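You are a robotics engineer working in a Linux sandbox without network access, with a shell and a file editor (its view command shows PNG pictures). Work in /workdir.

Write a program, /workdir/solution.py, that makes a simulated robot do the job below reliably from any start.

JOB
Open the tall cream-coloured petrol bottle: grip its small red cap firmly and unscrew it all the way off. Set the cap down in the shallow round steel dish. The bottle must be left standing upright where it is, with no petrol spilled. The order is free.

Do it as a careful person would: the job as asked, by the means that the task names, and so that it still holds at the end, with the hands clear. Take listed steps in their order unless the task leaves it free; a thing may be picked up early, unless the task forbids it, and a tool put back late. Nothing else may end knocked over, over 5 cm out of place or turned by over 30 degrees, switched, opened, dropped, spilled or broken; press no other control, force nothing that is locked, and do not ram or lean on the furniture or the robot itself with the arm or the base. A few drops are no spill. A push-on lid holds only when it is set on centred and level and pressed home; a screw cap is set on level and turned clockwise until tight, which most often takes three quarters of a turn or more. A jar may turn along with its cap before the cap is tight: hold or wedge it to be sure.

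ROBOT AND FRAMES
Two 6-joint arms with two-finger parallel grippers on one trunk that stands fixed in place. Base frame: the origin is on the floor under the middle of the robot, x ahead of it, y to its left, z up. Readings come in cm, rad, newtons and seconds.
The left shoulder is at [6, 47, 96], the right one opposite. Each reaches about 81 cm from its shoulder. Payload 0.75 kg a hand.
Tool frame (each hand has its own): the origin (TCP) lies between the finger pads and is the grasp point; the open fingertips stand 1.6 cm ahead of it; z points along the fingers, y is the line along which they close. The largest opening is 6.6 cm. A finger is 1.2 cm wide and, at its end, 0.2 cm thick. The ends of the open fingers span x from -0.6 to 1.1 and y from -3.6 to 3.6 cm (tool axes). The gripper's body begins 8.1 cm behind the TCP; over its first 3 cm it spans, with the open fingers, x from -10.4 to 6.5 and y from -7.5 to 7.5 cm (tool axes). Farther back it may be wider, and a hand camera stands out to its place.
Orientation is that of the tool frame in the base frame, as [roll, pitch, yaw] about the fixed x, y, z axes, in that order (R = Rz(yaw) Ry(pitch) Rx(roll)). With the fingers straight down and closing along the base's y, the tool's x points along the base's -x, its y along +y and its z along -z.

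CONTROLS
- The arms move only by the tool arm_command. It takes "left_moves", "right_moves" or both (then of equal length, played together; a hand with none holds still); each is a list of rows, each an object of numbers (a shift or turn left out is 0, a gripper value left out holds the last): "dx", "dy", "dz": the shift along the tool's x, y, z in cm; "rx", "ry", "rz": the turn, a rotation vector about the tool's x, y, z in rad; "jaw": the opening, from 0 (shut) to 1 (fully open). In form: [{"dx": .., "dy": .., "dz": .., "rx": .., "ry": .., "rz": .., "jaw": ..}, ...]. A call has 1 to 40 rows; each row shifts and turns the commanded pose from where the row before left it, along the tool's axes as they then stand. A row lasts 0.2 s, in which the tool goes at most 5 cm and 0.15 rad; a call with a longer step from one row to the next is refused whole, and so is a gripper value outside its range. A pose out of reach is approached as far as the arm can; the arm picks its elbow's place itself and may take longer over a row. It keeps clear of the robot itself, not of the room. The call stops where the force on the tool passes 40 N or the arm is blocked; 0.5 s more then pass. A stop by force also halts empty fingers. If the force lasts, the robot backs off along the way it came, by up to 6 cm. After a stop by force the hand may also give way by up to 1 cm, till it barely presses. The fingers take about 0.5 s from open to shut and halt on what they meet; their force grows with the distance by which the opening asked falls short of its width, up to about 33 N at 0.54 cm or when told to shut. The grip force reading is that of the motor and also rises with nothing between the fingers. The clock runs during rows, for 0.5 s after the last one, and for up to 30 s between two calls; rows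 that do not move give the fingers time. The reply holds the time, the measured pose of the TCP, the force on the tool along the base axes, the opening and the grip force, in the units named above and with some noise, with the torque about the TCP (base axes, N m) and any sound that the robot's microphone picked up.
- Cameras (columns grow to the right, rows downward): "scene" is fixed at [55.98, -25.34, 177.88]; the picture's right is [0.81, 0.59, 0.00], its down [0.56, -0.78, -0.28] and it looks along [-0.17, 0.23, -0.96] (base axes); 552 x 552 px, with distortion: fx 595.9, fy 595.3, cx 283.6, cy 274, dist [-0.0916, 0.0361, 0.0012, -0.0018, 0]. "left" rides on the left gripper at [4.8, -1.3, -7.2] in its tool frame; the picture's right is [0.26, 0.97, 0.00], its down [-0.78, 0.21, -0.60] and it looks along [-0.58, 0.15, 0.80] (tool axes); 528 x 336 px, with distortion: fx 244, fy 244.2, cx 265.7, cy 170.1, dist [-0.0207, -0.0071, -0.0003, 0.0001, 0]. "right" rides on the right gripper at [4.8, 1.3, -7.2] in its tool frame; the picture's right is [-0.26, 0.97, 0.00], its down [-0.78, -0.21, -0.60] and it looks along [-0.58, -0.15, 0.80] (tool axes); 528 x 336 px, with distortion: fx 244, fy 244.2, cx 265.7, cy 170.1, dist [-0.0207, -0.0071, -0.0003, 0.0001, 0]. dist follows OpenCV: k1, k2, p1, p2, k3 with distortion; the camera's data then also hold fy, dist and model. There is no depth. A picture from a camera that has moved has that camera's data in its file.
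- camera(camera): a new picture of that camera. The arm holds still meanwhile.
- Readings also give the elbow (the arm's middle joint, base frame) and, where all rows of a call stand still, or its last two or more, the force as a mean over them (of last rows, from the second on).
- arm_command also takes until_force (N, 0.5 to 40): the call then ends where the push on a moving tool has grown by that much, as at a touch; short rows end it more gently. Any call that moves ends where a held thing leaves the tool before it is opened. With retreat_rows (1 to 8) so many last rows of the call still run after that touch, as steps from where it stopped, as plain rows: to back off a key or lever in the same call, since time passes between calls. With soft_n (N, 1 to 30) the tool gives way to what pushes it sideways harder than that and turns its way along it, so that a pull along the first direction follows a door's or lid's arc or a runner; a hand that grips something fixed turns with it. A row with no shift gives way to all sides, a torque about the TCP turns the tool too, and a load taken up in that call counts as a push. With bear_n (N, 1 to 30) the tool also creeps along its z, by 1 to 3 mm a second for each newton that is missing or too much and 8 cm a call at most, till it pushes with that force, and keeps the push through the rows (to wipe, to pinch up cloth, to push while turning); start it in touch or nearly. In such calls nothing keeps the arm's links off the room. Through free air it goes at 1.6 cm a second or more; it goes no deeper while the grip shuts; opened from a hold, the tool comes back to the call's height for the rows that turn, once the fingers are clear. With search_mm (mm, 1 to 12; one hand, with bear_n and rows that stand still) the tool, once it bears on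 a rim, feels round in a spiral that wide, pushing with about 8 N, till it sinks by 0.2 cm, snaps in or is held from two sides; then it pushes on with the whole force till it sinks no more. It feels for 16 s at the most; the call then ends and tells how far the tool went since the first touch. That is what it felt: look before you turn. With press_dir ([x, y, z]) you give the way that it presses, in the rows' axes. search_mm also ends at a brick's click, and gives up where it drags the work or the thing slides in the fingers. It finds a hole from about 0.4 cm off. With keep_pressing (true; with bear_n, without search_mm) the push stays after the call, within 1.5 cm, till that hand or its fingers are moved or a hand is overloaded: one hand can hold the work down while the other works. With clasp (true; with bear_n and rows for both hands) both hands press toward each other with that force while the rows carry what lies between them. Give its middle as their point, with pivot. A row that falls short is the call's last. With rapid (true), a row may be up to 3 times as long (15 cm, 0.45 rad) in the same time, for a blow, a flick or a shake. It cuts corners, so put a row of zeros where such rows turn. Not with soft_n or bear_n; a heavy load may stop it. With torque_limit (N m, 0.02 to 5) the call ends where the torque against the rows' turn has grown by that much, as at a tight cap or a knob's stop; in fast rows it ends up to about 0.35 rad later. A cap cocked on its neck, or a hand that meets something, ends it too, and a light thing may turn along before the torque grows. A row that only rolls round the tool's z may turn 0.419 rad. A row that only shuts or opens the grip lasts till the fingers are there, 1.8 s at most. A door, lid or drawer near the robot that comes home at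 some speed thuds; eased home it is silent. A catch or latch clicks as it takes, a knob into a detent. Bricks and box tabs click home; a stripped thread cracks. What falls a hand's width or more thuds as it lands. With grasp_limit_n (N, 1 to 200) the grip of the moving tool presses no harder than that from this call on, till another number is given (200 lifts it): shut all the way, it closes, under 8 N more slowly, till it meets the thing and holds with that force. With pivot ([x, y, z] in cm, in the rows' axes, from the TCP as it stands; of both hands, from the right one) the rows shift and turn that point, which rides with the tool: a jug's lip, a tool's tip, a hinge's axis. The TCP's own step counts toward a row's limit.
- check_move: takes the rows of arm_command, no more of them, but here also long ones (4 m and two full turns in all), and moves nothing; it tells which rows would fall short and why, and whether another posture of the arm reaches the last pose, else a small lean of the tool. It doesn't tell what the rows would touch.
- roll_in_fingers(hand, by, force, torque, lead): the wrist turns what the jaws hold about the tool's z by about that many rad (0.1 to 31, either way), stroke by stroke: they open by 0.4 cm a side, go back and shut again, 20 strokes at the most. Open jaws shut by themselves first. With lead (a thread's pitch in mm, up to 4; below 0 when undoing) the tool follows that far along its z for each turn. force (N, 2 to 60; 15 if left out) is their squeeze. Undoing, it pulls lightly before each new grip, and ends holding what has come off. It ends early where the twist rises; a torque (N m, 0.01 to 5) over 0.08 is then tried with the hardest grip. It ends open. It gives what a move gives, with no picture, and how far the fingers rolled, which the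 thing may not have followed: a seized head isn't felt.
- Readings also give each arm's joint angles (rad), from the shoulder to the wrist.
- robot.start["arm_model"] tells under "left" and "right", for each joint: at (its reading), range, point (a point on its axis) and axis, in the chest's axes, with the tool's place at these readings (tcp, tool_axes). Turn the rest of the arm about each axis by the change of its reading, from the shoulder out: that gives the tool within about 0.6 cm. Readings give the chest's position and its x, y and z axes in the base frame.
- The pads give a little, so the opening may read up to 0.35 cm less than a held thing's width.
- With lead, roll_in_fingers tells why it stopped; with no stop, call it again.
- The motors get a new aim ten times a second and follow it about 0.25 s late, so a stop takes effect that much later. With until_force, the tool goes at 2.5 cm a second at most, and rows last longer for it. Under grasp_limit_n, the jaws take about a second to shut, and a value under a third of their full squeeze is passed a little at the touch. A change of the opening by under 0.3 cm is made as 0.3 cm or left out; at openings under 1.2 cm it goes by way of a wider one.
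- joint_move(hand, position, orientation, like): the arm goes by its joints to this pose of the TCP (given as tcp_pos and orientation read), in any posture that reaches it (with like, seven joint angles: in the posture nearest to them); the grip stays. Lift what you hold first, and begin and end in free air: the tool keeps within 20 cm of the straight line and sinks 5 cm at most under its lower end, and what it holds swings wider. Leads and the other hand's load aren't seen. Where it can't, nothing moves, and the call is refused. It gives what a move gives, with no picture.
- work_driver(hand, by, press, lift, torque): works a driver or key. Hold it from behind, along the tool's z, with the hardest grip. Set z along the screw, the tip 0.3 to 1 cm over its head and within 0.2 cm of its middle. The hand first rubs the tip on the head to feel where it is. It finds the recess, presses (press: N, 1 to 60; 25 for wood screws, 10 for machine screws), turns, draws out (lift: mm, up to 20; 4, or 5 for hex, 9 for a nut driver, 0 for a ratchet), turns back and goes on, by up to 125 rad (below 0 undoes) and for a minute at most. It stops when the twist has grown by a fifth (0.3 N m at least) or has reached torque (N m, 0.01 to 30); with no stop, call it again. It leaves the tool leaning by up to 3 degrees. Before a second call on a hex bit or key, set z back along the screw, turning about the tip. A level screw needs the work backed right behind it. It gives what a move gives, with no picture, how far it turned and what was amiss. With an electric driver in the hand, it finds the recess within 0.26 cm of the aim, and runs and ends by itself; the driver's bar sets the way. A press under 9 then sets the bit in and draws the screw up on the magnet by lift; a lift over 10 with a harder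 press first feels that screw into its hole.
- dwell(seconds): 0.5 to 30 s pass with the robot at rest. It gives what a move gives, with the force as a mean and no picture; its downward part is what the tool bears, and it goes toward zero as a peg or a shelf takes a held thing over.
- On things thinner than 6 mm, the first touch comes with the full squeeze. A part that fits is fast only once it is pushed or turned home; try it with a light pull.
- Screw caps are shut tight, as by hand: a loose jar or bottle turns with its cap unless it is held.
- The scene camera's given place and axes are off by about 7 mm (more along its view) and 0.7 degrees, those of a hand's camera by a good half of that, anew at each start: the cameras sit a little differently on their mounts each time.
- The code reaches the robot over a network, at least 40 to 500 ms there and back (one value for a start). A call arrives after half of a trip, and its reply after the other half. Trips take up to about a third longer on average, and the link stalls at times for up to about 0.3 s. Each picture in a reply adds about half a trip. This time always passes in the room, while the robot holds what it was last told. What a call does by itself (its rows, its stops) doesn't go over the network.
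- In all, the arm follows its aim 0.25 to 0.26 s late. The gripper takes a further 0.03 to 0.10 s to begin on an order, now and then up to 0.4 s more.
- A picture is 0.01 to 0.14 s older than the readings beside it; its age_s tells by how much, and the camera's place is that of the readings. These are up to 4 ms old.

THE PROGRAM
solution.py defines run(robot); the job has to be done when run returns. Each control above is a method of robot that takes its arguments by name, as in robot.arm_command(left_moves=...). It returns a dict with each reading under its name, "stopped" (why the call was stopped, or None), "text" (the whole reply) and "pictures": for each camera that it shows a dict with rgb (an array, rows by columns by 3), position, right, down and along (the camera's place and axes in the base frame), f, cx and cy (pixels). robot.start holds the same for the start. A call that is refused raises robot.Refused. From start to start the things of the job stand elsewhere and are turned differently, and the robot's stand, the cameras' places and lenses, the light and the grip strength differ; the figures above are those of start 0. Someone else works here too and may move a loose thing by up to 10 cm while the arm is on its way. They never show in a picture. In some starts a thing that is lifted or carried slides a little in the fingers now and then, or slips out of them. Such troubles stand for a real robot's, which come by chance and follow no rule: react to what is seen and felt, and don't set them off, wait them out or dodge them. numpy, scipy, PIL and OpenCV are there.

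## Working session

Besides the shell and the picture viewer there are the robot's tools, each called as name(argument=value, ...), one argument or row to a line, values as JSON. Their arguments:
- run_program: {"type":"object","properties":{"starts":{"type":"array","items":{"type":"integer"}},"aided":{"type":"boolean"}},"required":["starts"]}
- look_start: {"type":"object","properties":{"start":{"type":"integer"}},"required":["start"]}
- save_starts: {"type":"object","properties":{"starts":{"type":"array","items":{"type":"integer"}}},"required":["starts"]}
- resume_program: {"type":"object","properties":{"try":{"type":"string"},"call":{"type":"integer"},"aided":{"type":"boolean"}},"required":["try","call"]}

Start 0 reads:
clock: 0.0
left_tcp_pos: [28.11, 7.47, 113.32]
left_orientation: [3.129, -0.005, -3.142]
left_force: [0.0, 0.3, -1.6]
left_wrist_torque: [-0.03, -0.01, -0.01]
left_finger_gap: 6.6
left_grip_force: 0.0
left_joint angles: [1.061, 0.456, 0.0, 0.67, 0.0, 2.032, 1.061]
left_elbow: [14.99, 30.82, 120.3]
right_tcp_pos: [26.2, -12.57, 116.08]
right_orientation: [-3.131, -0.005, -3.141]
right_force: [0.5, -1.0, -0.4]
right_wrist_torque: [0.01, 0.03, -0.01]
right_finger_gap: 6.6
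right_grip_force: 0.0
right_joint angles: [1.04, 0.236, 0.0, 0.915, 0.0, 2.004, 1.04]
right_elbow: [12.51, -35.99, 123.79]
chest position: [0.0, 0.0, 95.99]
chest axes: [[1.0, 0.0, 0.0], [0.0, 1.0, 0.0], [0.0, 0.0, 1.0]]
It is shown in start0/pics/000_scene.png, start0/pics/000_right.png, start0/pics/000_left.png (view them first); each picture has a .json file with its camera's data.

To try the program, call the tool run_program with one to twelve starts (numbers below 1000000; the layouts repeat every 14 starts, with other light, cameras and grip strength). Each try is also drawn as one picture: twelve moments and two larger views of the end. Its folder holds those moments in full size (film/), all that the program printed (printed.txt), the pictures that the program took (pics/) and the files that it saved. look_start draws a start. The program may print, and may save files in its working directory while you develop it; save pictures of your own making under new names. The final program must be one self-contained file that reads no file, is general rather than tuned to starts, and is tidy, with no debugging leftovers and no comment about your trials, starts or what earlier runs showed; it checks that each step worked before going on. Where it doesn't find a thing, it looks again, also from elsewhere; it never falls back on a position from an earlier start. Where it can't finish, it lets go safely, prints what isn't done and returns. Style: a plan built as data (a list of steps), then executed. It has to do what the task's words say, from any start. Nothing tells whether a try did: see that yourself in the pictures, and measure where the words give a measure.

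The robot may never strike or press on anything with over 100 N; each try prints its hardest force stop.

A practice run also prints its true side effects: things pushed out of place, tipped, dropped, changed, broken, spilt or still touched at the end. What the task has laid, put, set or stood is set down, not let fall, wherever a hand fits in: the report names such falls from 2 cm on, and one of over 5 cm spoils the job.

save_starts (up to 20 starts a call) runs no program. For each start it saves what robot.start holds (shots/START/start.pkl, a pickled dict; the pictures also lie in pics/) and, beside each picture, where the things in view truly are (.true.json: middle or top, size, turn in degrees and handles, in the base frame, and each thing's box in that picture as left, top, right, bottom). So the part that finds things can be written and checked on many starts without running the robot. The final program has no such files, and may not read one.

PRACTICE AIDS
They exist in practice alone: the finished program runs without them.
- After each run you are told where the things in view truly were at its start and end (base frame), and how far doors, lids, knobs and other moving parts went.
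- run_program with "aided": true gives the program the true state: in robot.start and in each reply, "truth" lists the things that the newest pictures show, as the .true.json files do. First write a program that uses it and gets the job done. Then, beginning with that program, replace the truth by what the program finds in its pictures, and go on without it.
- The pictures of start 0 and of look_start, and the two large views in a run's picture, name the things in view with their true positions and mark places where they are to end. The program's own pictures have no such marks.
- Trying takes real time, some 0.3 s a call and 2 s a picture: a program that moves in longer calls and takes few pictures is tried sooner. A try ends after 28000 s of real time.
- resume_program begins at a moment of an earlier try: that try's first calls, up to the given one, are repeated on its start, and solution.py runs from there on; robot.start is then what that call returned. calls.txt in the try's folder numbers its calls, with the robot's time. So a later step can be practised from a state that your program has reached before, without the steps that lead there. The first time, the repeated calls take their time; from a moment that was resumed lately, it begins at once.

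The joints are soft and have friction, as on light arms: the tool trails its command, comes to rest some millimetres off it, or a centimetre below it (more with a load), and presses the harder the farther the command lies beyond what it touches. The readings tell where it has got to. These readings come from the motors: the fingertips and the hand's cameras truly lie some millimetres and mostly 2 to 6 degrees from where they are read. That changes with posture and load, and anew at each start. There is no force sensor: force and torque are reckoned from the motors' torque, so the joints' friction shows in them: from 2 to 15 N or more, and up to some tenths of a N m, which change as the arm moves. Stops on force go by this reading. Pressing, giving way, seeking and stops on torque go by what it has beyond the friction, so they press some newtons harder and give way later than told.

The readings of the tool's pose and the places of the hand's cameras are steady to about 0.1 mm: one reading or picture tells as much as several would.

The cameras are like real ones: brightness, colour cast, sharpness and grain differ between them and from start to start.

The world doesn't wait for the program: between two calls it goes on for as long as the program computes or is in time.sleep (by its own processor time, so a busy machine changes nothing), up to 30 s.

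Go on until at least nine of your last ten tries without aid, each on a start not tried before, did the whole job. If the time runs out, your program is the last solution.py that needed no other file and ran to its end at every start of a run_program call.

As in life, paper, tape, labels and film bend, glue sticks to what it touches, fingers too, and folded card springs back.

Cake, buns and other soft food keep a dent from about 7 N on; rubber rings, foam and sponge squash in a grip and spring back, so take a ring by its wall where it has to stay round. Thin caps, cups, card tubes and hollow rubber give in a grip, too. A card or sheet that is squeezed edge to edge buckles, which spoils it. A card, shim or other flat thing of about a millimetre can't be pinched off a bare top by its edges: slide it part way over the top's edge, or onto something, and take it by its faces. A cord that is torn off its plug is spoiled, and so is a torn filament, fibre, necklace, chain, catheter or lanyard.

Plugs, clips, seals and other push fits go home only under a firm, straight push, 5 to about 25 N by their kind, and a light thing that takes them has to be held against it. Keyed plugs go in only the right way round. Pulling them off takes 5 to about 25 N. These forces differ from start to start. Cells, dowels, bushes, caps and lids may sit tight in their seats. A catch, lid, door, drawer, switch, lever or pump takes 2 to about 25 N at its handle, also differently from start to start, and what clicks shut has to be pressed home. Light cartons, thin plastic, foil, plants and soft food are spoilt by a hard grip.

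```bash
cd /workdir; ls -laR . | head -50; cat start0/pics/*.json; nproc; python3 -V
```

```text
.:
total 16
drwxr-xr-x  4 agent agent 4096 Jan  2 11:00 .
drwxr-xr-x 22 root  root  4096 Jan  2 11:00 ..
drwxr-xr-x  2 agent agent 4096 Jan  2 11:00 pics
drwxr-xr-x  3 agent agent 4096 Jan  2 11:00 start0

./pics:
total 8
drwxr-xr-x 2 agent agent 4096 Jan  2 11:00 .
drwxr-xr-x 4 agent agent 4096 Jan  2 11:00 ..

./start0:
total 12
drwxr-xr-x 3 agent agent 4096 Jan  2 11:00 .
drwxr-xr-x 4 agent agent 4096 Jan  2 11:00 ..
drwxr-xr-x 2 agent agent 4096 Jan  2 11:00 pics

./start0/pics:
total 872
drwxr-xr-x 2 agent agent   4096 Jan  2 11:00 .
drwxr-xr-x 3 agent agent   4096 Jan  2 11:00 ..
-rw-r--r-- 1 agent agent    275 Jan  1  1970 000_left.json
-rw-r--r-- 1 agent agent 211772 Jan  1  1970 000_left.png
-rw-r--r-- 1 agent agent    277 Jan  1  1970 000_right.json
-rw-r--r-- 1 agent agent 240245 Jan  1  1970 000_right.png
-rw-r--r-- 1 agent agent    273 Jan  1  1970 000_scene.json
-rw-r--r-- 1 agent agent 414772 Jan  1  1970 000_scene.png
{"position": [23.28, 6.07, 120.56], "right": [-0.2572, 0.9662, 0.0134], "down": [0.7791, 0.1992, 0.5944], "along": [0.5717, 0.1633, -0.8041], "f": 244.0, "cx": 265.7, "cy": 170.1, "fy": 244.2, "dist": [-0.0207, -0.0071, -0.0003, 0.0001, 0], "model": "radial", "age_s": 0.045}{"position": [21.45, -11.12, 123.28], "right": [0.255, 0.9668, -0.0123], "down": [0.7792, -0.1979, 0.5946], "along": [0.5725, -0.1612, -0.8039], "f": 244.0, "cx": 265.7, "cy": 170.1, "fy": 244.2, "dist": [-0.0207, -0.0071, -0.0003, 0.0001, 0], "model": "radial", "age_s": 0.05}{"position": [55.98, -25.34, 177.88], "right": [0.8103, 0.5861, 0.0], "down": [0.5618, -0.7767, -0.285], "along": [-0.167, 0.2309, -0.9585], "f": 595.9, "cx": 283.6, "cy": 274.0, "fy": 595.3, "dist": [-0.0916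, 0.0361, 0.0012, -0.0018, 0], "model": "radial", "age_s": 0.044}2
Python 3.13.15
```

View /workdir/start0/pics/000_scene.png

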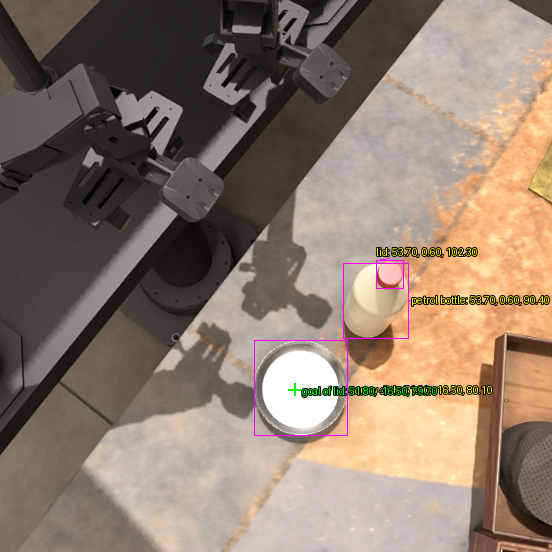

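View /workdir/start0/pics/000_right.png

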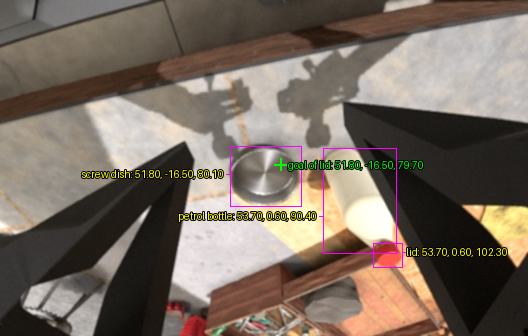

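View /workdir/start0/pics/000_left.png

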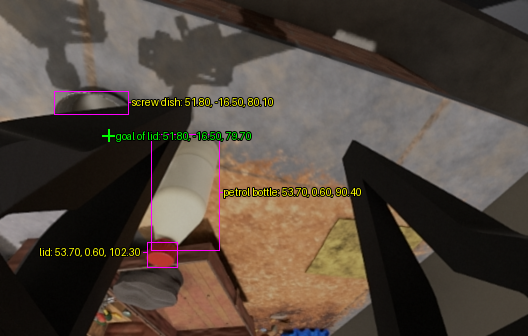

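save_starts(
  starts=[0,1,2,3,4,5,6,7,8,9,10,11,12,13,14,15,16,17,18,19],
)

```text
shots/0: start.pkl, pics/000_scene.true.json, pics/000_right.true.json, pics/000_left.true.json
shots/1: start.pkl, pics/000_scene.true.json, pics/000_right.true.json, pics/000_left.true.json
shots/2: start.pkl, pics/000_scene.true.json, pics/000_right.true.json, pics/000_left.true.json
shots/3: start.pkl, pics/000_scene.true.json, pics/000_right.true.json, pics/000_left.true.json
shots/4: start.pkl, pics/000_scene.true.json, pics/000_right.true.json, pics/000_left.true.json
shots/5: start.pkl, pics/000_scene.true.json, pics/000_right.true.json, pics/000_left.true.json
shots/6: start.pkl, pics/000_scene.true.json, pics/000_right.true.json, pics/000_left.true.json
shots/7: start.pkl, pics/000_scene.true.json, pics/000_right.true.json, pics/000_left.true.json
shots/8: start.pkl, pics/000_scene.true.json, pics/000_right.true.json, pics/000_left.true.json
shots/9: start.pkl, pics/000_scene.true.json, pics/000_right.true.json, pics/000_left.true.json
shots/10: start.pkl, pics/000_scene.true.json, pics/000_right.true.json, pics/000_left.true.json
shots/11: start.pkl, pics/000_scene.true.json, pics/000_right.true.json, pics/000_left.true.json
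shots/12: start.pkl, pics/000_scene.true.json, pics/000_right.true.json, pics/000_left.true.json
shots/13: start.pkl, pics/000_scene.true.json, pics/000_right.true.json, pics/000_left.true.json
shots/14: start.pkl, pics/000_scene.true.json, pics/000_right.true.json, pics/000_left.true.json
shots/15: start.pkl, pics/000_scene.true.json, pics/000_right.true.json, pics/000_left.true.json
shots/16: start.pkl, pics/000_scene.true.json, pics/000_right.true.json, pics/000_left.true.json
shots/17: start.pkl, pics/000_scene.true.json, pics/000_right.true.json, pics/000_left.true.json
shots/18: start.pkl, pics/000_scene.true.json, pics/000_right.true.json, pics/000_left.true.json
shots/19: start.pkl, pics/000_scene.true.json, pics/000_right.true.json, pics/000_left.true.json
```

```bash
cd /workdir; ls shots/0 shots/0/pics; cat shots/0/pics/*.true.json; python3 -c "
import pickle,pprint
s=pickle.load(open('shots/0/start.pkl','rb'))
for k,v in s.items():
    if k=='pictures':
        for c,p in v.items(): print(c,{a:(b if a!='rgb' else b.shape) for a,b in p.items()})
    else: print(k,repr(v))
"
```

```text
shots/0:
pics
start.pkl

shots/0/pics:
000_left.json
000_left.png
000_left.true.json
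000_right.json
000_right.png
000_right.true.json
000_scene.json
000_scene.png
000_scene.true.json
{"time_s": 0.0, "things": [{"name": "petrol bottle", "centre": [53.7, 0.6, 90.4], "size": [8.2, 8.2, 24.8], "yaw": 119.0, "tilt": 0, "foot_top_z": [78.0, 102.8], "box": [151, 134, 219, 250]}, {"name": "lid", "centre": [53.7, 0.6, 102.3], "size": [3.4, 3.4, 1.6], "yaw": 119.0, "tilt": 0, "foot_top_z": [101.5, 103.1], "box": [147, 242, 177, 267]}, {"name": "screw dish", "centre": [51.8, -16.5, 80.1], "size": [15.0, 14.6, 4.2], "yaw": -106.0, "tilt": 0, "foot_top_z": [78.0, 82.2], "box": [54, 91, 128, 114]}]}{"time_s": 0.0, "things": [{"name": "petrol bottle", "centre": [53.7, 0.6, 90.4], "size": [8.2, 8.2, 24.8], "yaw": 119.0, "tilt": 0, "foot_top_z": [78.0, 102.8], "box": [323, 148, 396, 253]}, {"name": "lid", "centre": [53.7, 0.6, 102.3], "size": [3.4, 3.4, 1.6], "yaw": 119.0, "tilt": 0, "foot_top_z": [101.5, 103.1], "box": [373, 243, 402, 267]}, {"name": "screw dish", "centre": [51.8, -16.5, 80.1], "size": [15.0, 14.6, 4.2], "yaw": -106.0, "tilt": 0, "foot_top_z": [78.0, 82.2], "box": [230, 146, 301, 206]}]}{"time_s": 0.0, "things": [{"name": "petrol bottle", "centre": [53.7, 0.6, 90.4], "size": [8.2, 8.2, 24.8], "yaw": 119.0, "tilt": 0, "foot_top_z": [78.0, 102.8], "box": [343, 263, 408, 338]}, {"name": "lid", "centre": [53.7, 0.6, 102.3], "size": [3.4, 3.4, 1.6], "yaw": 119.0, "tilt": 0, "foot_top_z": [101.5, 103.1], "box": [376, 260, 403, 288]}, {"name": "screw dish", "centre": [51.8, -16.5, 80.1], "size": [15.0, 14.6, 4.2], "yaw": -106.0, "tilt": 0, "foot_top_z": [78.0, 82.2], "box": [254, 340, 347, 435]}]}stopped None
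text 'clock: 0.0\nleft_tcp_pos: [28.11, 7.47, 113.32]\nleft_orientation: [3.129, -0.005, -3.142]\nleft_force: [0.0, 0.3, -1.6]\nleft_wrist_torque: [-0.03, -0.01, -0.01]\nleft_finger_gap: 6.6\nleft_grip_force: 0.0\nleft_joint angles: [1.061, 0.456, 0.0, 0.67, 0.0, 2.032, 1.061]\nleft_elbow: [14.99, 30.82, 120.3]\nright_tcp_pos: [26.2, -12.57, 116.08]\nright_orientation: [-3.131, -0.005, -3.141]\nright_force: [0.5, -1.0, -0.4]\nright_wrist_torque: [0.01, 0.03, -0.01]\nright_finger_gap: 6.6\nright_grip_force: 0.0\nright_joint angles: [1.04, 0.236, 0.0, 0.915, 0.0, 2.004, 1.04]\nright_elbow: [12.51, -35.99, 123.79]\nchest position: [0.0, 0.0, 95.99]\nchest axes: [[1.0, 0.0, 0.0], [0.0, 1.0, 0.0], [0.0, 0.0, 1.0]]'
clock 0.0
left_tcp_pos [28.11, 7.47, 113.32]
left_orientation [3.129, -0.005, -3.142]
left_force [0.0, 0.3, -1.6]
left_wrist_torque [-0.03, -0.01, -0.01]
left_finger_gap 6.6
left_grip_force 0.0
left_joint angles [1.061, 0.456, 0.0, 0.67, 0.0, 2.032, 1.061]
left_elbow [14.99, 30.82, 120.3]
right_tcp_pos [26.2, -12.57, 116.08]
right_orientation [-3.131, -0.005, -3.141]
right_force [0.5, -1.0, -0.4]
right_wrist_torque [0.01, 0.03, -0.01]
right_finger_gap 6.6
right_grip_force 0.0
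right_joint angles [1.04, 0.236, 0.0, 0.915, 0.0, 2.004, 1.04]
right_elbow [12.51, -35.99, 123.79]
chest position [0.0, 0.0, 95.99]
chest axes [[1.0, 0.0, 0.0], [0.0, 1.0, 0.0], [0.0, 0.0, 1.0]]
scene {'position': array([ 55.98, -25.34, 177.88]), 'right': array([0.8103, 0.5861, 0.    ]), 'down': array([ 0.5618, -0.7767, -0.285 ]), 'along': array([-0.167 ,  0.2309, -0.9585]), 'f': 595.9, 'cx': 283.6, 'cy': 274.0, 'fy': 595.3, 'dist': array([-0.0916,  0.0361,  0.0012, -0.0018,  0.    ]), 'model': 'radial', 'age_s': 0.044, 'rgb': (552, 552, 3)}
right {'position': array([ 21.45, -11.12, 123.28]), 'right': array([ 0.255 ,  0.9668, -0.0123]), 'down': array([ 0.7792, -0.1979,  0.5946]), 'along': array([ 0.5725, -0.1612, -0.8039]), 'f': 244.0, 'cx': 265.7, 'cy': 170.1, 'fy': 244.2, 'dist': array([-0.0207, -0.0071, -0.0003,  0.0001,  0.    ]), 'model': 'radial', 'age_s': 0.05, 'rgb': (336, 528, 3)}
left {'position': array([ 23.28,   6.07, 120.56]), 'right': array([-0.2572,  0.9662,  0.0134]), 'down': array([0.7791, 0.1992, 0.5944]), 'along': array([ 0.5717,  0.1633, -0.8041]), 'f': 244.0, 'cx': 265.7, 'cy': 170.1, 'fy': 244.2, 'dist': array([-0.0207, -0.0071, -0.0003,  0.0001,  0.    ]), 'model': 'radial', 'age_s': 0.045, 'rgb': (336, 528, 3)}
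arm_model {'left': {'at': [1.06116, 0.45483, 0.0, 0.66968, -0.00035, 2.03156, 1.06046], 'range': [[-3.05433, 3.05433], [-1.81514, 1.22173], [0.0, 0.0], [0.03491, 3.10669], [-3.05433, 3.05433], [-1.8326, 2.19911], [-3.05433, 3.05433]], 'point': [[6.0, 47.0, -4.8], [6.0, 47.0, 0.0], [6.0, 47.0, 0.0], [15.04, 30.82, 24.33], [23.84, 15.08, 32.97], [28.24, 7.2, 37.28], [28.17, 7.34, 26.81]], 'axis': [[0.0, 0.0, -1.0], [0.8729, 0.4878, 0.0], [0.0, 0.0, 0.0], [0.8729, 0.4878, 0.0], [-0.4401, 0.7874, -0.4316], [0.8729, 0.488, 0.0004], [0.0067, -0.0128, 0.9999]], 'slides': [False, False, False, False, False, False, False], 'tcp': [28.11, 7.46, 17.31], 'tool_axes': [[-1.0, -0.0003, 0.0059], [-0.0002, 0.9999, 0.0128], [-0.0059, 0.0128, -0.9999]]}, 'right': {'at': [1.04039, 0.2351, 0.0, 0.91455, -0.00017, 2.00399, 1.03952], 'range': [[-3.05433, 3.05433], [-1.81514, 1.22173], [0.0, 0.0], [0.03491, 3.10669], [-3.05433, 3.05433], [-1.8326, 2.19911], [-3.05433, 3.05433]], 'point': [[6.0, -47.0, -4.81], [6.0, -47.0, 0.0], [6.0, -47.0, 0.0], [12.46, -35.98, 27.79], [21.7, -20.23, 35.96], [26.31, -12.36, 40.05], [26.25, -12.47, 29.58]], 'axis': [[0.0, 0.0, 1.0], [-0.8626, 0.5059, 0.0], [0.0, 0.0, 0.0], [-0.8626, 0.5059, 0.0], [0.4617, 0.7872, 0.4088], [-0.8626, 0.5059, -0.0001], [-0.006, -0.0105, -0.9999]], 'slides': [False, False, False, False, False, False, False], 'tcp': [26.2, -12.57, 20.08], 'tool_axes': [[-1.0, 0.0, 0.0052], [-0.0001, 0.9999, -0.0105], [-0.0052, -0.0105, -0.9999]]}}
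```

```bash
cd /workdir; python3 -c "
import pickle,json,cv2,numpy as np
ims=[]
for i in range(20):
    s=pickle.load(open(f'shots/{i}/start.pkl','rb'))
    t=json.load(open(f'shots/{i}/pics/000_scene.true.json'))
    print(i,s['left_tcp_pos'],s['right_tcp_pos'],s['pictures']['scene']['position'],s['pictures']['scene']['rgb'].shape)
    print('   ',t)
    im=s['pictures']['scene']['rgb'][:,:,::-1].copy()
    im=cv2.resize(im,(480,480))
    cv2.putText(im,str(i),(5,25),0,1,(0,255,0),2)
    ims.append(im)
cv2.imwrite('m1.png',np.vstack([np.hstack(ims[0:4]),np.hstack(ims[4:8]),np.hstack(ims[8:12])]))
cv2.imwrite('m2.png',np.vstack([np.hstack(ims[12:16]),np.hstack(ims[16:20])]))
"
```

```text
0 [28.11, 7.47, 113.32] [26.2, -12.57, 116.08] [ 55.98 -25.34 177.88] (552, 552, 3)
    {'time_s': 0.0, 'things': [{'name': 'petrol bottle', 'centre': [53.7, 0.6, 90.4], 'size': [8.2, 8.2, 24.8], 'yaw': 119.0, 'tilt': 0, 'foot_top_z': [78.0, 102.8], 'box': [343, 263, 408, 338]}, {'name': 'lid', 'centre': [53.7, 0.6, 102.3], 'size': [3.4, 3.4, 1.6], 'yaw': 119.0, 'tilt': 0, 'foot_top_z': [101.5, 103.1], 'box': [376, 260, 403, 288]}, {'name': 'screw dish', 'centre': [51.8, -16.5, 80.1], 'size': [15.0, 14.6, 4.2], 'yaw': -106.0, 'tilt': 0, 'foot_top_z': [78.0, 82.2], 'box': [254, 340, 347, 435]}]}
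1 [28.31, 6.5, 113.3] [27.8, -21.87, 113.42] [ 42.04  -5.49 181.57] (552, 552, 3)
    {'time_s': 0.0, 'things': [{'name': 'petrol bottle', 'centre': [44.2, -2.9, 90.4], 'size': [8.2, 8.2, 24.8], 'yaw': -13.0, 'tilt': 0, 'foot_top_z': [78.0, 102.8], 'box': [255, 368, 319, 434]}, {'name': 'lid', 'centre': [44.2, -2.9, 102.3], 'size': [3.4, 3.4, 1.6], 'yaw': -13.0, 'tilt': 0, 'foot_top_z': [101.5, 103.1], 'box': [272, 388, 303, 419]}, {'name': 'screw dish', 'centre': [40.9, -25.0, 80.1], 'size': [15.0, 14.6, 4.2], 'yaw': 109.0, 'tilt': 0, 'foot_top_z': [78.0, 82.2], 'box': [117, 250, 219, 352]}]}
2 [26.71, 32.28, 118.09] [30.01, -47.05, 115.81] [ 48.26 -10.92 190.46] (552, 552, 3)
    {'time_s': 0.0, 'things': [{'name': 'petrol bottle', 'centre': [36.0, 21.6, 90.4], 'size': [8.2, 8.2, 24.8], 'yaw': 153.0, 'tilt': 0, 'foot_top_z': [78.0, 102.8], 'box': [315, 193, 367, 260]}, {'name': 'lid', 'centre': [36.0, 21.6, 102.3], 'size': [3.4, 3.4, 1.6], 'yaw': 153.0, 'tilt': 0, 'foot_top_z': [101.5, 103.1], 'box': [338, 188, 359, 211]}, {'name': 'screw dish', 'centre': [51.2, -1.5, 80.1], 'size': [15.0, 14.6, 4.2], 'yaw': 12.0, 'tilt': 0, 'foot_top_z': [78.0, 82.2], 'box': [288, 337, 369, 419]}]}
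3 [26.92, 10.9, 113.45] [27.31, -9.83, 113.32] [ 24.14 -25.1  176.49] (552, 552, 3)
    {'time_s': 0.0, 'things': [{'name': 'petrol bottle', 'centre': [41.4, 3.7, 90.4], 'size': [8.2, 8.2, 24.8], 'yaw': -102.0, 'tilt': 0, 'foot_top_z': [78.0, 102.8], 'box': [330, 228, 397, 319]}, {'name': 'lid', 'centre': [41.4, 3.7, 102.3], 'size': [3.4, 3.4, 1.6], 'yaw': -102.0, 'tilt': 0, 'foot_top_z': [101.5, 103.1], 'box': [360, 218, 390, 248]}, {'name': 'screw dish', 'centre': [39.2, -13.0, 80.1], 'size': [15.0, 14.6, 4.2], 'yaw': 0.0, 'tilt': 0, 'foot_top_z': [78.0, 82.2], 'box': [319, 346, 425, 453]}]}
4 [30.27, 18.44, 113.37] [27.97, -7.7, 113.36] [ 44.24  17.22 216.35] (552, 552, 3)
    {'time_s': 0.0, 'things': [{'name': 'petrol bottle', 'centre': [37.2, 8.0, 90.4], 'size': [8.2, 8.2, 24.8], 'yaw': -85.0, 'tilt': 0, 'foot_top_z': [78.0, 102.8], 'box': [260, 331, 306, 382]}, {'name': 'lid', 'centre': [37.2, 8.0, 102.3], 'size': [3.4, 3.4, 1.6], 'yaw': -85.0, 'tilt': 0, 'foot_top_z': [101.5, 103.1], 'box': [273, 339, 293, 360]}, {'name': 'screw dish', 'centre': [40.7, -13.2, 80.1], 'size': [15.0, 14.6, 4.2], 'yaw': -158.0, 'tilt': 0, 'foot_top_z': [78.0, 82.2], 'box': [172, 249, 246, 320]}]}
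5 [29.66, 19.5, 113.44] [27.49, -9.44, 113.32] [ 59.19   1.48 180.11] (552, 552, 3)
    {'time_s': 0.0, 'things': [{'name': 'petrol bottle', 'centre': [46.3, 12.5, 90.4], 'size': [8.2, 8.2, 24.8], 'yaw': -28.0, 'tilt': 0, 'foot_top_z': [78.0, 102.8], 'box': [334, 369, 408, 445]}, {'name': 'lid', 'centre': [46.3, 12.5, 102.3], 'size': [3.4, 3.4, 1.6], 'yaw': -28.0, 'tilt': 0, 'foot_top_z': [101.5, 103.1], 'box': [369, 375, 401, 407]}, {'name': 'screw dish', 'centre': [42.9, -13.4, 80.1], 'size': [15.0, 14.6, 4.2], 'yaw': 122.0, 'tilt': 0, 'foot_top_z': [78.0, 82.2], 'box': [133, 338, 237, 441]}]}
6 [25.66, 13.54, 113.37] [27.2, -10.14, 113.3] [ 42.57 -14.06 187.11] (552, 552, 3)
    {'time_s': 0.0, 'things': [{'name': 'petrol bottle', 'centre': [45.1, 10.8, 90.4], 'size': [8.2, 8.2, 24.8], 'yaw': -123.0, 'tilt': 0, 'foot_top_z': [78.0, 102.8], 'box': [367, 243, 427, 297]}, {'name': 'lid', 'centre': [45.1, 10.8, 102.3], 'size': [3.4, 3.4, 1.6], 'yaw': -123.0, 'tilt': 0, 'foot_top_z': [101.5, 103.1], 'box': [404, 247, 427, 271]}, {'name': 'screw dish', 'centre': [40.5, -31.0, 80.1], 'size': [15.0, 14.6, 4.2], 'yaw': -72.0, 'tilt': 0, 'foot_top_z': [78.0, 82.2], 'box': [166, 355, 246, 436]}]}
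7 [30.88, 17.43, 113.42] [26.45, -11.86, 113.47] [ 51.09   2.86 185.42] (552, 552, 3)
    {'time_s': 0.0, 'things': [{'name': 'petrol bottle', 'centre': [49.1, 9.7, 90.4], 'size': [8.2, 8.2, 24.8], 'yaw': 137.0, 'tilt': 0, 'foot_top_z': [78.0, 102.8], 'box': [300, 377, 357, 432]}, {'name': 'lid', 'centre': [49.1, 9.7, 102.3], 'size': [3.4, 3.4, 1.6], 'yaw': 137.0, 'tilt': 0, 'foot_top_z': [101.5, 103.1], 'box': [322, 394, 347, 420]}, {'name': 'screw dish', 'centre': [50.8, -24.5, 80.1], 'size': [15.0, 14.6, 4.2], 'yaw': 105.0, 'tilt': 0, 'foot_top_z': [78.0, 82.2], 'box': [117, 251, 202, 336]}]}
8 [28.39, 6.08, 113.32] [28.86, -20.58, 113.44] [ 62.46 -30.78 180.35] (552, 552, 3)
    {'time_s': 0.0, 'things': [{'name': 'petrol bottle', 'centre': [51.2, -3.0, 90.4], 'size': [8.2, 8.2, 24.8], 'yaw': -57.0, 'tilt': 0, 'foot_top_z': [78.0, 102.8], 'box': [340, 268, 398, 335]}, {'name': 'lid', 'centre': [51.2, -3.0, 102.3], 'size': [3.4, 3.4, 1.6], 'yaw': -58.0, 'tilt': 0, 'foot_top_z': [101.5, 103.1], 'box': [370, 264, 393, 288]}, {'name': 'screw dish', 'centre': [49.7, -30.5, 80.1], 'size': [15.0, 14.6, 4.2], 'yaw': 110.0, 'tilt': 0, 'foot_top_z': [78.0, 82.2], 'box': [206, 358, 289, 441]}]}
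9 [29.23, 20.11, 113.38] [28.44, -5.97, 113.26] [ 56.97  -6.7  182.92] (552, 552, 3)
    {'time_s': 0.0, 'things': [{'name': 'petrol bottle', 'centre': [32.0, 18.2, 90.4], 'size': [8.2, 8.2, 24.8], 'yaw': 102.0, 'tilt': 0, 'foot_top_z': [78.0, 102.8], 'box': [347, 264, 403, 331]}, {'name': 'lid', 'centre': [32.0, 18.2, 102.3], 'size': [3.4, 3.4, 1.6], 'yaw': 102.0, 'tilt': 0, 'foot_top_z': [101.5, 103.1], 'box': [378, 258, 400, 281]}, {'name': 'screw dish', 'centre': [42.3, -14.8, 80.1], 'size': [15.0, 14.6, 4.2], 'yaw': 121.0, 'tilt': 0, 'foot_top_z': [78.0, 82.2], 'box': [179, 362, 260, 444]}]}
10 [31.24, 16.75, 113.39] [26.73, -11.29, 113.44] [ 58.3   -5.03 183.76] (552, 552, 3)
    {'time_s': 0.0, 'things': [{'name': 'petrol bottle', 'centre': [50.9, 9.5, 90.4], 'size': [8.2, 8.2, 24.8], 'yaw': -54.0, 'tilt': 0, 'foot_top_z': [78.0, 102.8], 'box': [320, 288, 380, 345]}, {'name': 'lid', 'centre': [50.9, 9.5, 102.3], 'size': [3.4, 3.4, 1.6], 'yaw': -54.0, 'tilt': 0, 'foot_top_z': [101.5, 103.1], 'box': [349, 294, 374, 318]}, {'name': 'screw dish', 'centre': [55.6, -16.1, 80.1], 'size': [15.0, 14.6, 4.2], 'yaw': 36.0, 'tilt': 0, 'foot_top_z': [78.0, 82.2], 'box': [170, 345, 256, 433]}]}
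11 [29.71, 19.38, 116.2] [30.01, -47.04, 115.77] [ 25.6  -17.93 188.02] (552, 552, 3)
    {'time_s': 0.0, 'things': [{'name': 'petrol bottle', 'centre': [44.9, 15.4, 90.4], 'size': [8.2, 8.2, 24.8], 'yaw': -80.0, 'tilt': 0, 'foot_top_z': [78.0, 102.8], 'box': [313, 179, 372, 260]}, {'name': 'lid', 'centre': [44.9, 15.4, 102.3], 'size': [3.4, 3.4, 1.6], 'yaw': -80.0, 'tilt': 0, 'foot_top_z': [101.5, 103.1], 'box': [339, 170, 363, 196]}, {'name': 'screw dish', 'centre': [36.1, -11.5, 80.1], 'size': [15.0, 14.6, 4.2], 'yaw': 7.0, 'tilt': 0, 'foot_top_z': [78.0, 82.2], 'box': [286, 352, 380, 449]}]}
12 [28.19, 21.54, 113.46] [28.11, -7.33, 113.22] [ 57.24 -16.28 177.31] (552, 552, 3)
    {'time_s': 0.0, 'things': [{'name': 'petrol bottle', 'centre': [46.8, 13.7, 90.4], 'size': [8.2, 8.2, 24.8], 'yaw': 37.0, 'tilt': 0, 'foot_top_z': [78.0, 102.8], 'box': [329, 248, 391, 325]}, {'name': 'lid', 'centre': [46.8, 13.7, 102.3], 'size': [3.4, 3.4, 1.6], 'yaw': 37.0, 'tilt': 0, 'foot_top_z': [101.5, 103.1], 'box': [359, 241, 386, 267]}, {'name': 'screw dish', 'centre': [42.7, -7.6, 80.1], 'size': [15.0, 14.6, 4.2], 'yaw': -131.0, 'tilt': 0, 'foot_top_z': [78.0, 82.2], 'box': [205, 326, 297, 416]}]}
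13 [26.75, 11.33, 113.35] [27.55, -9.11, 113.33] [ 58.81 -29.28 175.9 ] (552, 552, 3)
    {'time_s': 0.0, 'things': [{'name': 'petrol bottle', 'centre': [46.3, 5.9, 90.4], 'size': [8.2, 8.2, 24.8], 'yaw': -92.0, 'tilt': 0, 'foot_top_z': [78.0, 102.8], 'box': [333, 252, 390, 326]}, {'name': 'lid', 'centre': [46.3, 5.9, 102.3], 'size': [3.4, 3.4, 1.6], 'yaw': -92.0, 'tilt': 0, 'foot_top_z': [101.5, 103.1], 'box': [362, 242, 385, 266]}, {'name': 'screw dish', 'centre': [43.8, -16.9, 80.1], 'size': [15.0, 14.6, 4.2], 'yaw': 125.0, 'tilt': 0, 'foot_top_z': [78.0, 82.2], 'box': [224, 339, 309, 423]}]}
14 [26.87, 11.13, 113.3] [31.1, -17.11, 113.41] [ 58.91 -13.73 179.62] (552, 552, 3)
    {'time_s': 0.0, 'things': [{'name': 'petrol bottle', 'centre': [53.7, 0.6, 90.4], 'size': [8.2, 8.2, 24.8], 'yaw': 119.0, 'tilt': 0, 'foot_top_z': [78.0, 102.8], 'box': [318, 312, 382, 379]}, {'name': 'lid', 'centre': [53.7, 0.6, 102.3], 'size': [3.4, 3.4, 1.6], 'yaw': 119.0, 'tilt': 0, 'foot_top_z': [101.5, 103.1], 'box': [347, 318, 375, 346]}, {'name': 'screw dish', 'centre': [51.8, -16.5, 80.1], 'size': [15.0, 14.6, 4.2], 'yaw': -106.0, 'tilt': 0, 'foot_top_z': [78.0, 82.2], 'box': [194, 343, 290, 441]}]}
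15 [28.42, 6.05, 113.32] [27.89, -21.76, 115.93] [ 41.05  -7.61 181.72] (552, 552, 3)
    {'time_s': 0.0, 'things': [{'name': 'petrol bottle', 'centre': [44.2, -2.9, 90.4], 'size': [8.2, 8.2, 24.8], 'yaw': -13.0, 'tilt': 0, 'foot_top_z': [78.0, 102.8], 'box': [272, 351, 337, 417]}, {'name': 'lid', 'centre': [44.2, -2.9, 102.3], 'size': [3.4, 3.4, 1.6], 'yaw': -13.0, 'tilt': 0, 'foot_top_z': [101.5, 103.1], 'box': [293, 373, 323, 403]}, {'name': 'screw dish', 'centre': [40.9, -25.0, 80.1], 'size': [15.0, 14.6, 4.2], 'yaw': 109.0, 'tilt': 0, 'foot_top_z': [78.0, 82.2], 'box': [120, 253, 221, 354]}]}
16 [31.94, 27.12, 113.52] [30.02, -47.02, 115.79] [  5.56 -18.1  181.46] (552, 552, 3)
    {'time_s': 0.0, 'things': [{'name': 'petrol bottle', 'centre': [36.0, 21.6, 90.4], 'size': [8.2, 8.2, 24.8], 'yaw': 153.0, 'tilt': 0, 'foot_top_z': [78.0, 102.8], 'box': [131, 254, 181, 309]}, {'name': 'lid', 'centre': [36.0, 21.6, 102.3], 'size': [3.4, 3.4, 1.6], 'yaw': 153.0, 'tilt': 0, 'foot_top_z': [101.5, 103.1], 'box': [129, 248, 146, 265]}, {'name': 'screw dish', 'centre': [51.2, -1.5, 80.1], 'size': [15.0, 14.6, 4.2], 'yaw': 12.0, 'tilt': 0, 'foot_top_z': [78.0, 82.2], 'box': [233, 232, 289, 282]}]}
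17 [27.77, 8.59, 113.42] [25.87, -13.14, 113.36] [ 50.56  -6.71 176.27] (552, 552, 3)
    {'time_s': 0.0, 'things': [{'name': 'petrol bottle', 'centre': [41.4, 3.7, 90.4], 'size': [8.2, 8.2, 24.8], 'yaw': -102.0, 'tilt': 0, 'foot_top_z': [78.0, 102.8], 'box': [318, 348, 390, 423]}, {'name': 'lid', 'centre': [41.4, 3.7, 102.3], 'size': [3.4, 3.4, 1.6], 'yaw': -102.0, 'tilt': 0, 'foot_top_z': [101.5, 103.1], 'box': [348, 354, 380, 386]}, {'name': 'screw dish', 'centre': [39.2, -13.0, 80.1], 'size': [15.0, 14.6, 4.2], 'yaw': 0.0, 'tilt': 0, 'foot_top_z': [78.0, 82.2], 'box': [176, 348, 283, 455]}]}
18 [30.49, 18.01, 113.38] [26.68, -11.35, 113.39] [ 34.08   3.8  183.33] (552, 552, 3)
    {'time_s': 0.0, 'things': [{'name': 'petrol bottle', 'centre': [37.2, 8.0, 90.4], 'size': [8.2, 8.2, 24.8], 'yaw': -85.0, 'tilt': 0, 'foot_top_z': [78.0, 102.8], 'box': [258, 356, 320, 420]}, {'name': 'lid', 'centre': [37.2, 8.0, 102.3], 'size': [3.4, 3.4, 1.6], 'yaw': -85.0, 'tilt': 0, 'foot_top_z': [101.5, 103.1], 'box': [275, 379, 304, 408]}, {'name': 'screw dish', 'centre': [40.7, -13.2, 80.1], 'size': [15.0, 14.6, 4.2], 'yaw': -158.0, 'tilt': 0, 'foot_top_z': [78.0, 82.2], 'box': [127, 249, 226, 346]}]}
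19 [25.83, 13.3, 113.45] [28.51, -5.79, 113.24] [ 42.13 -17.03 181.49] (552, 552, 3)
    {'time_s': 0.0, 'things': [{'name': 'petrol bottle', 'centre': [46.3, 12.5, 90.4], 'size': [8.2, 8.2, 24.8], 'yaw': -28.0, 'tilt': 0, 'foot_top_z': [78.0, 102.8], 'box': [292, 175, 351, 258]}, {'name': 'lid', 'centre': [46.3, 12.5, 102.3], 'size': [3.4, 3.4, 1.6], 'yaw': -28.0, 'tilt': 0, 'foot_top_z': [101.5, 103.1], 'box': [312, 167, 339, 196]}, {'name': 'screw dish', 'centre': [42.9, -13.4, 80.1], 'size': [15.0, 14.6, 4.2], 'yaw': 122.0, 'tilt': 0, 'foot_top_z': [78.0, 82.2], 'box': [238, 342, 339, 444]}]}
```

View /workdir/m1.png

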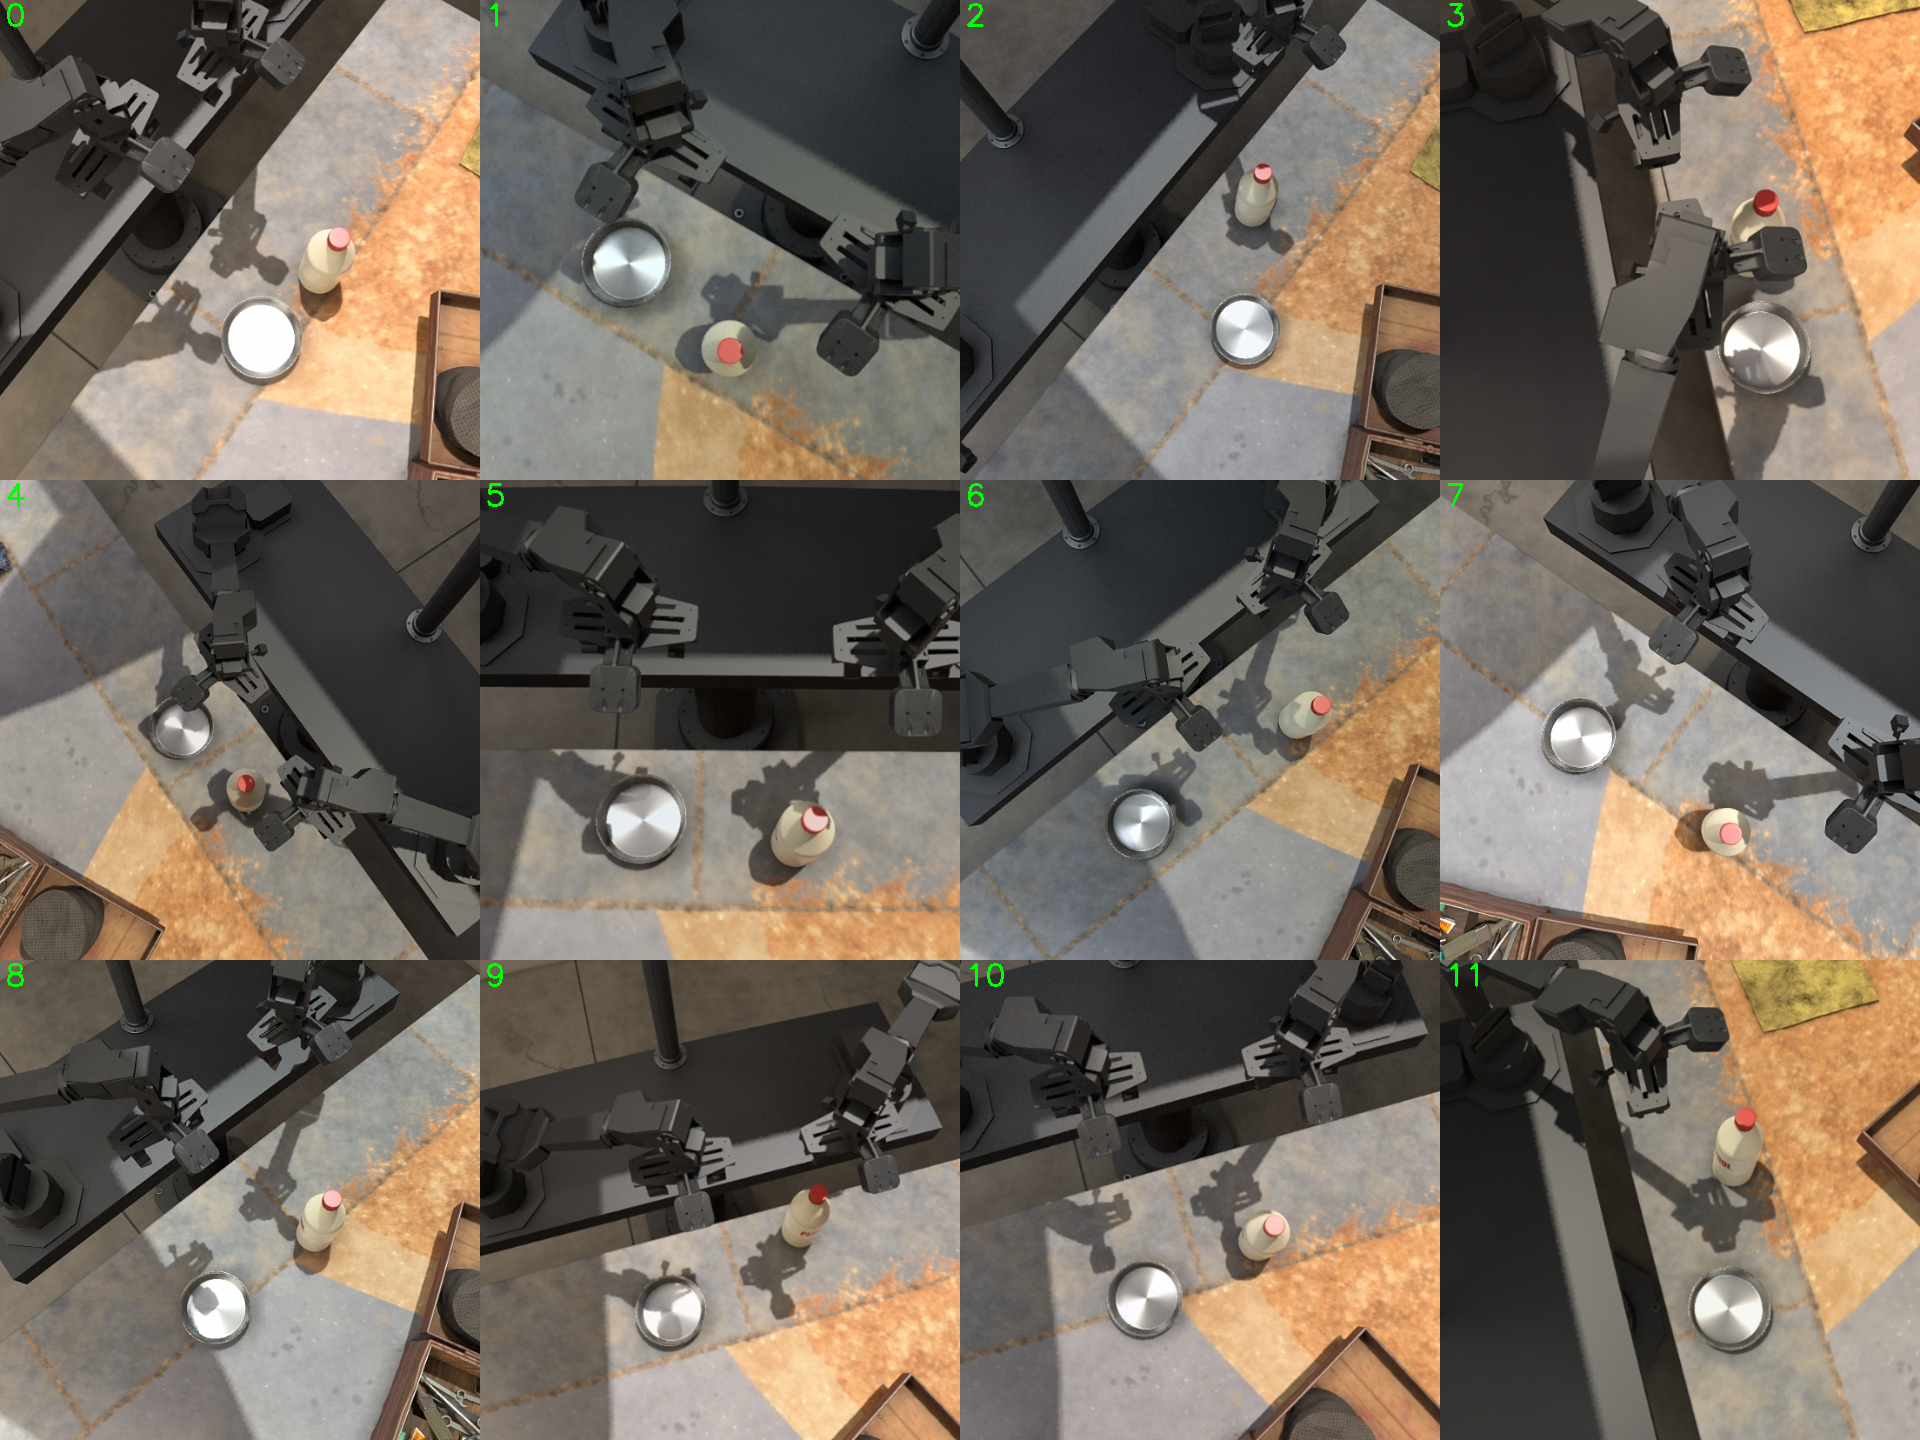

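View /workdir/m2.png

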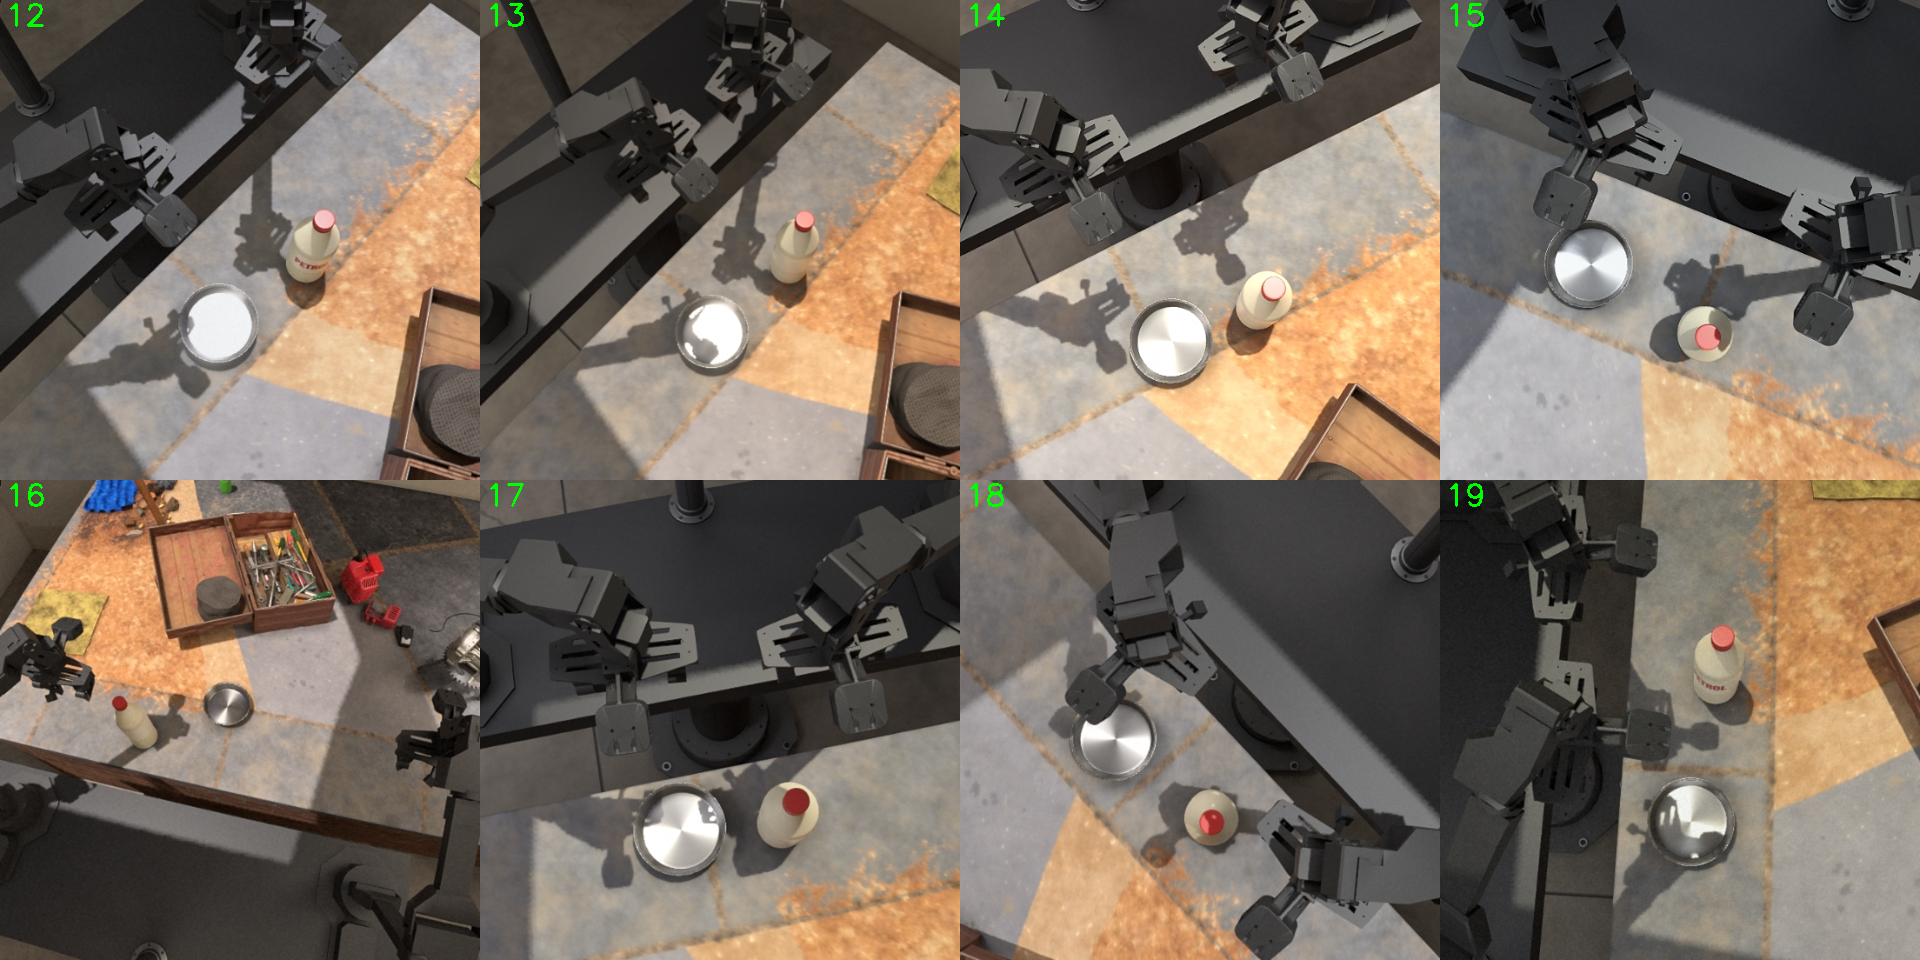

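```bash
cd /workdir; python3 -c "
import pickle,json,cv2,numpy as np
ims=[]
for i in range(20):
    s=pickle.load(open(f'shots/{i}/start.pkl','rb'))
    for c in ['right','left']:
        im=s['pictures'][c]['rgb'][:,:,::-1].copy()
        im=cv2.resize(im,(396,252))
        cv2.putText(im,str(i)+c[0],(5,25),0,1,(0,255,0),2)
        ims.append(im)
cv2.imwrite('m1.png',np.vstack([np.hstack(ims[4*k:4*k+4]) for k in range(6)]))
ims=[]
for i in [2,11,12,16,19,9]:
    s=pickle.load(open(f'shots/{i}/start.pkl','rb'))
    t=json.load(open(f'shots/{i}/pics/000_scene.true.json'))
    b=t['things'][0]['box'];cx=(b[0]+b[2])//2;cy=(b[1]+b[3])//2
    im=s['pictures']['scene']['rgb'][cy-60:cy+60,cx-60:cx+60,::-1]
    ims.append(cv2.resize(im,None,fx=5,fy=5,interpolation=cv2.INTER_CUBIC))
cv2.imwrite('m2.png',np.vstack([np.hstack(ims[0:3]),np.hstack(ims[3:6])]))
"
```

```text
(no output)
```

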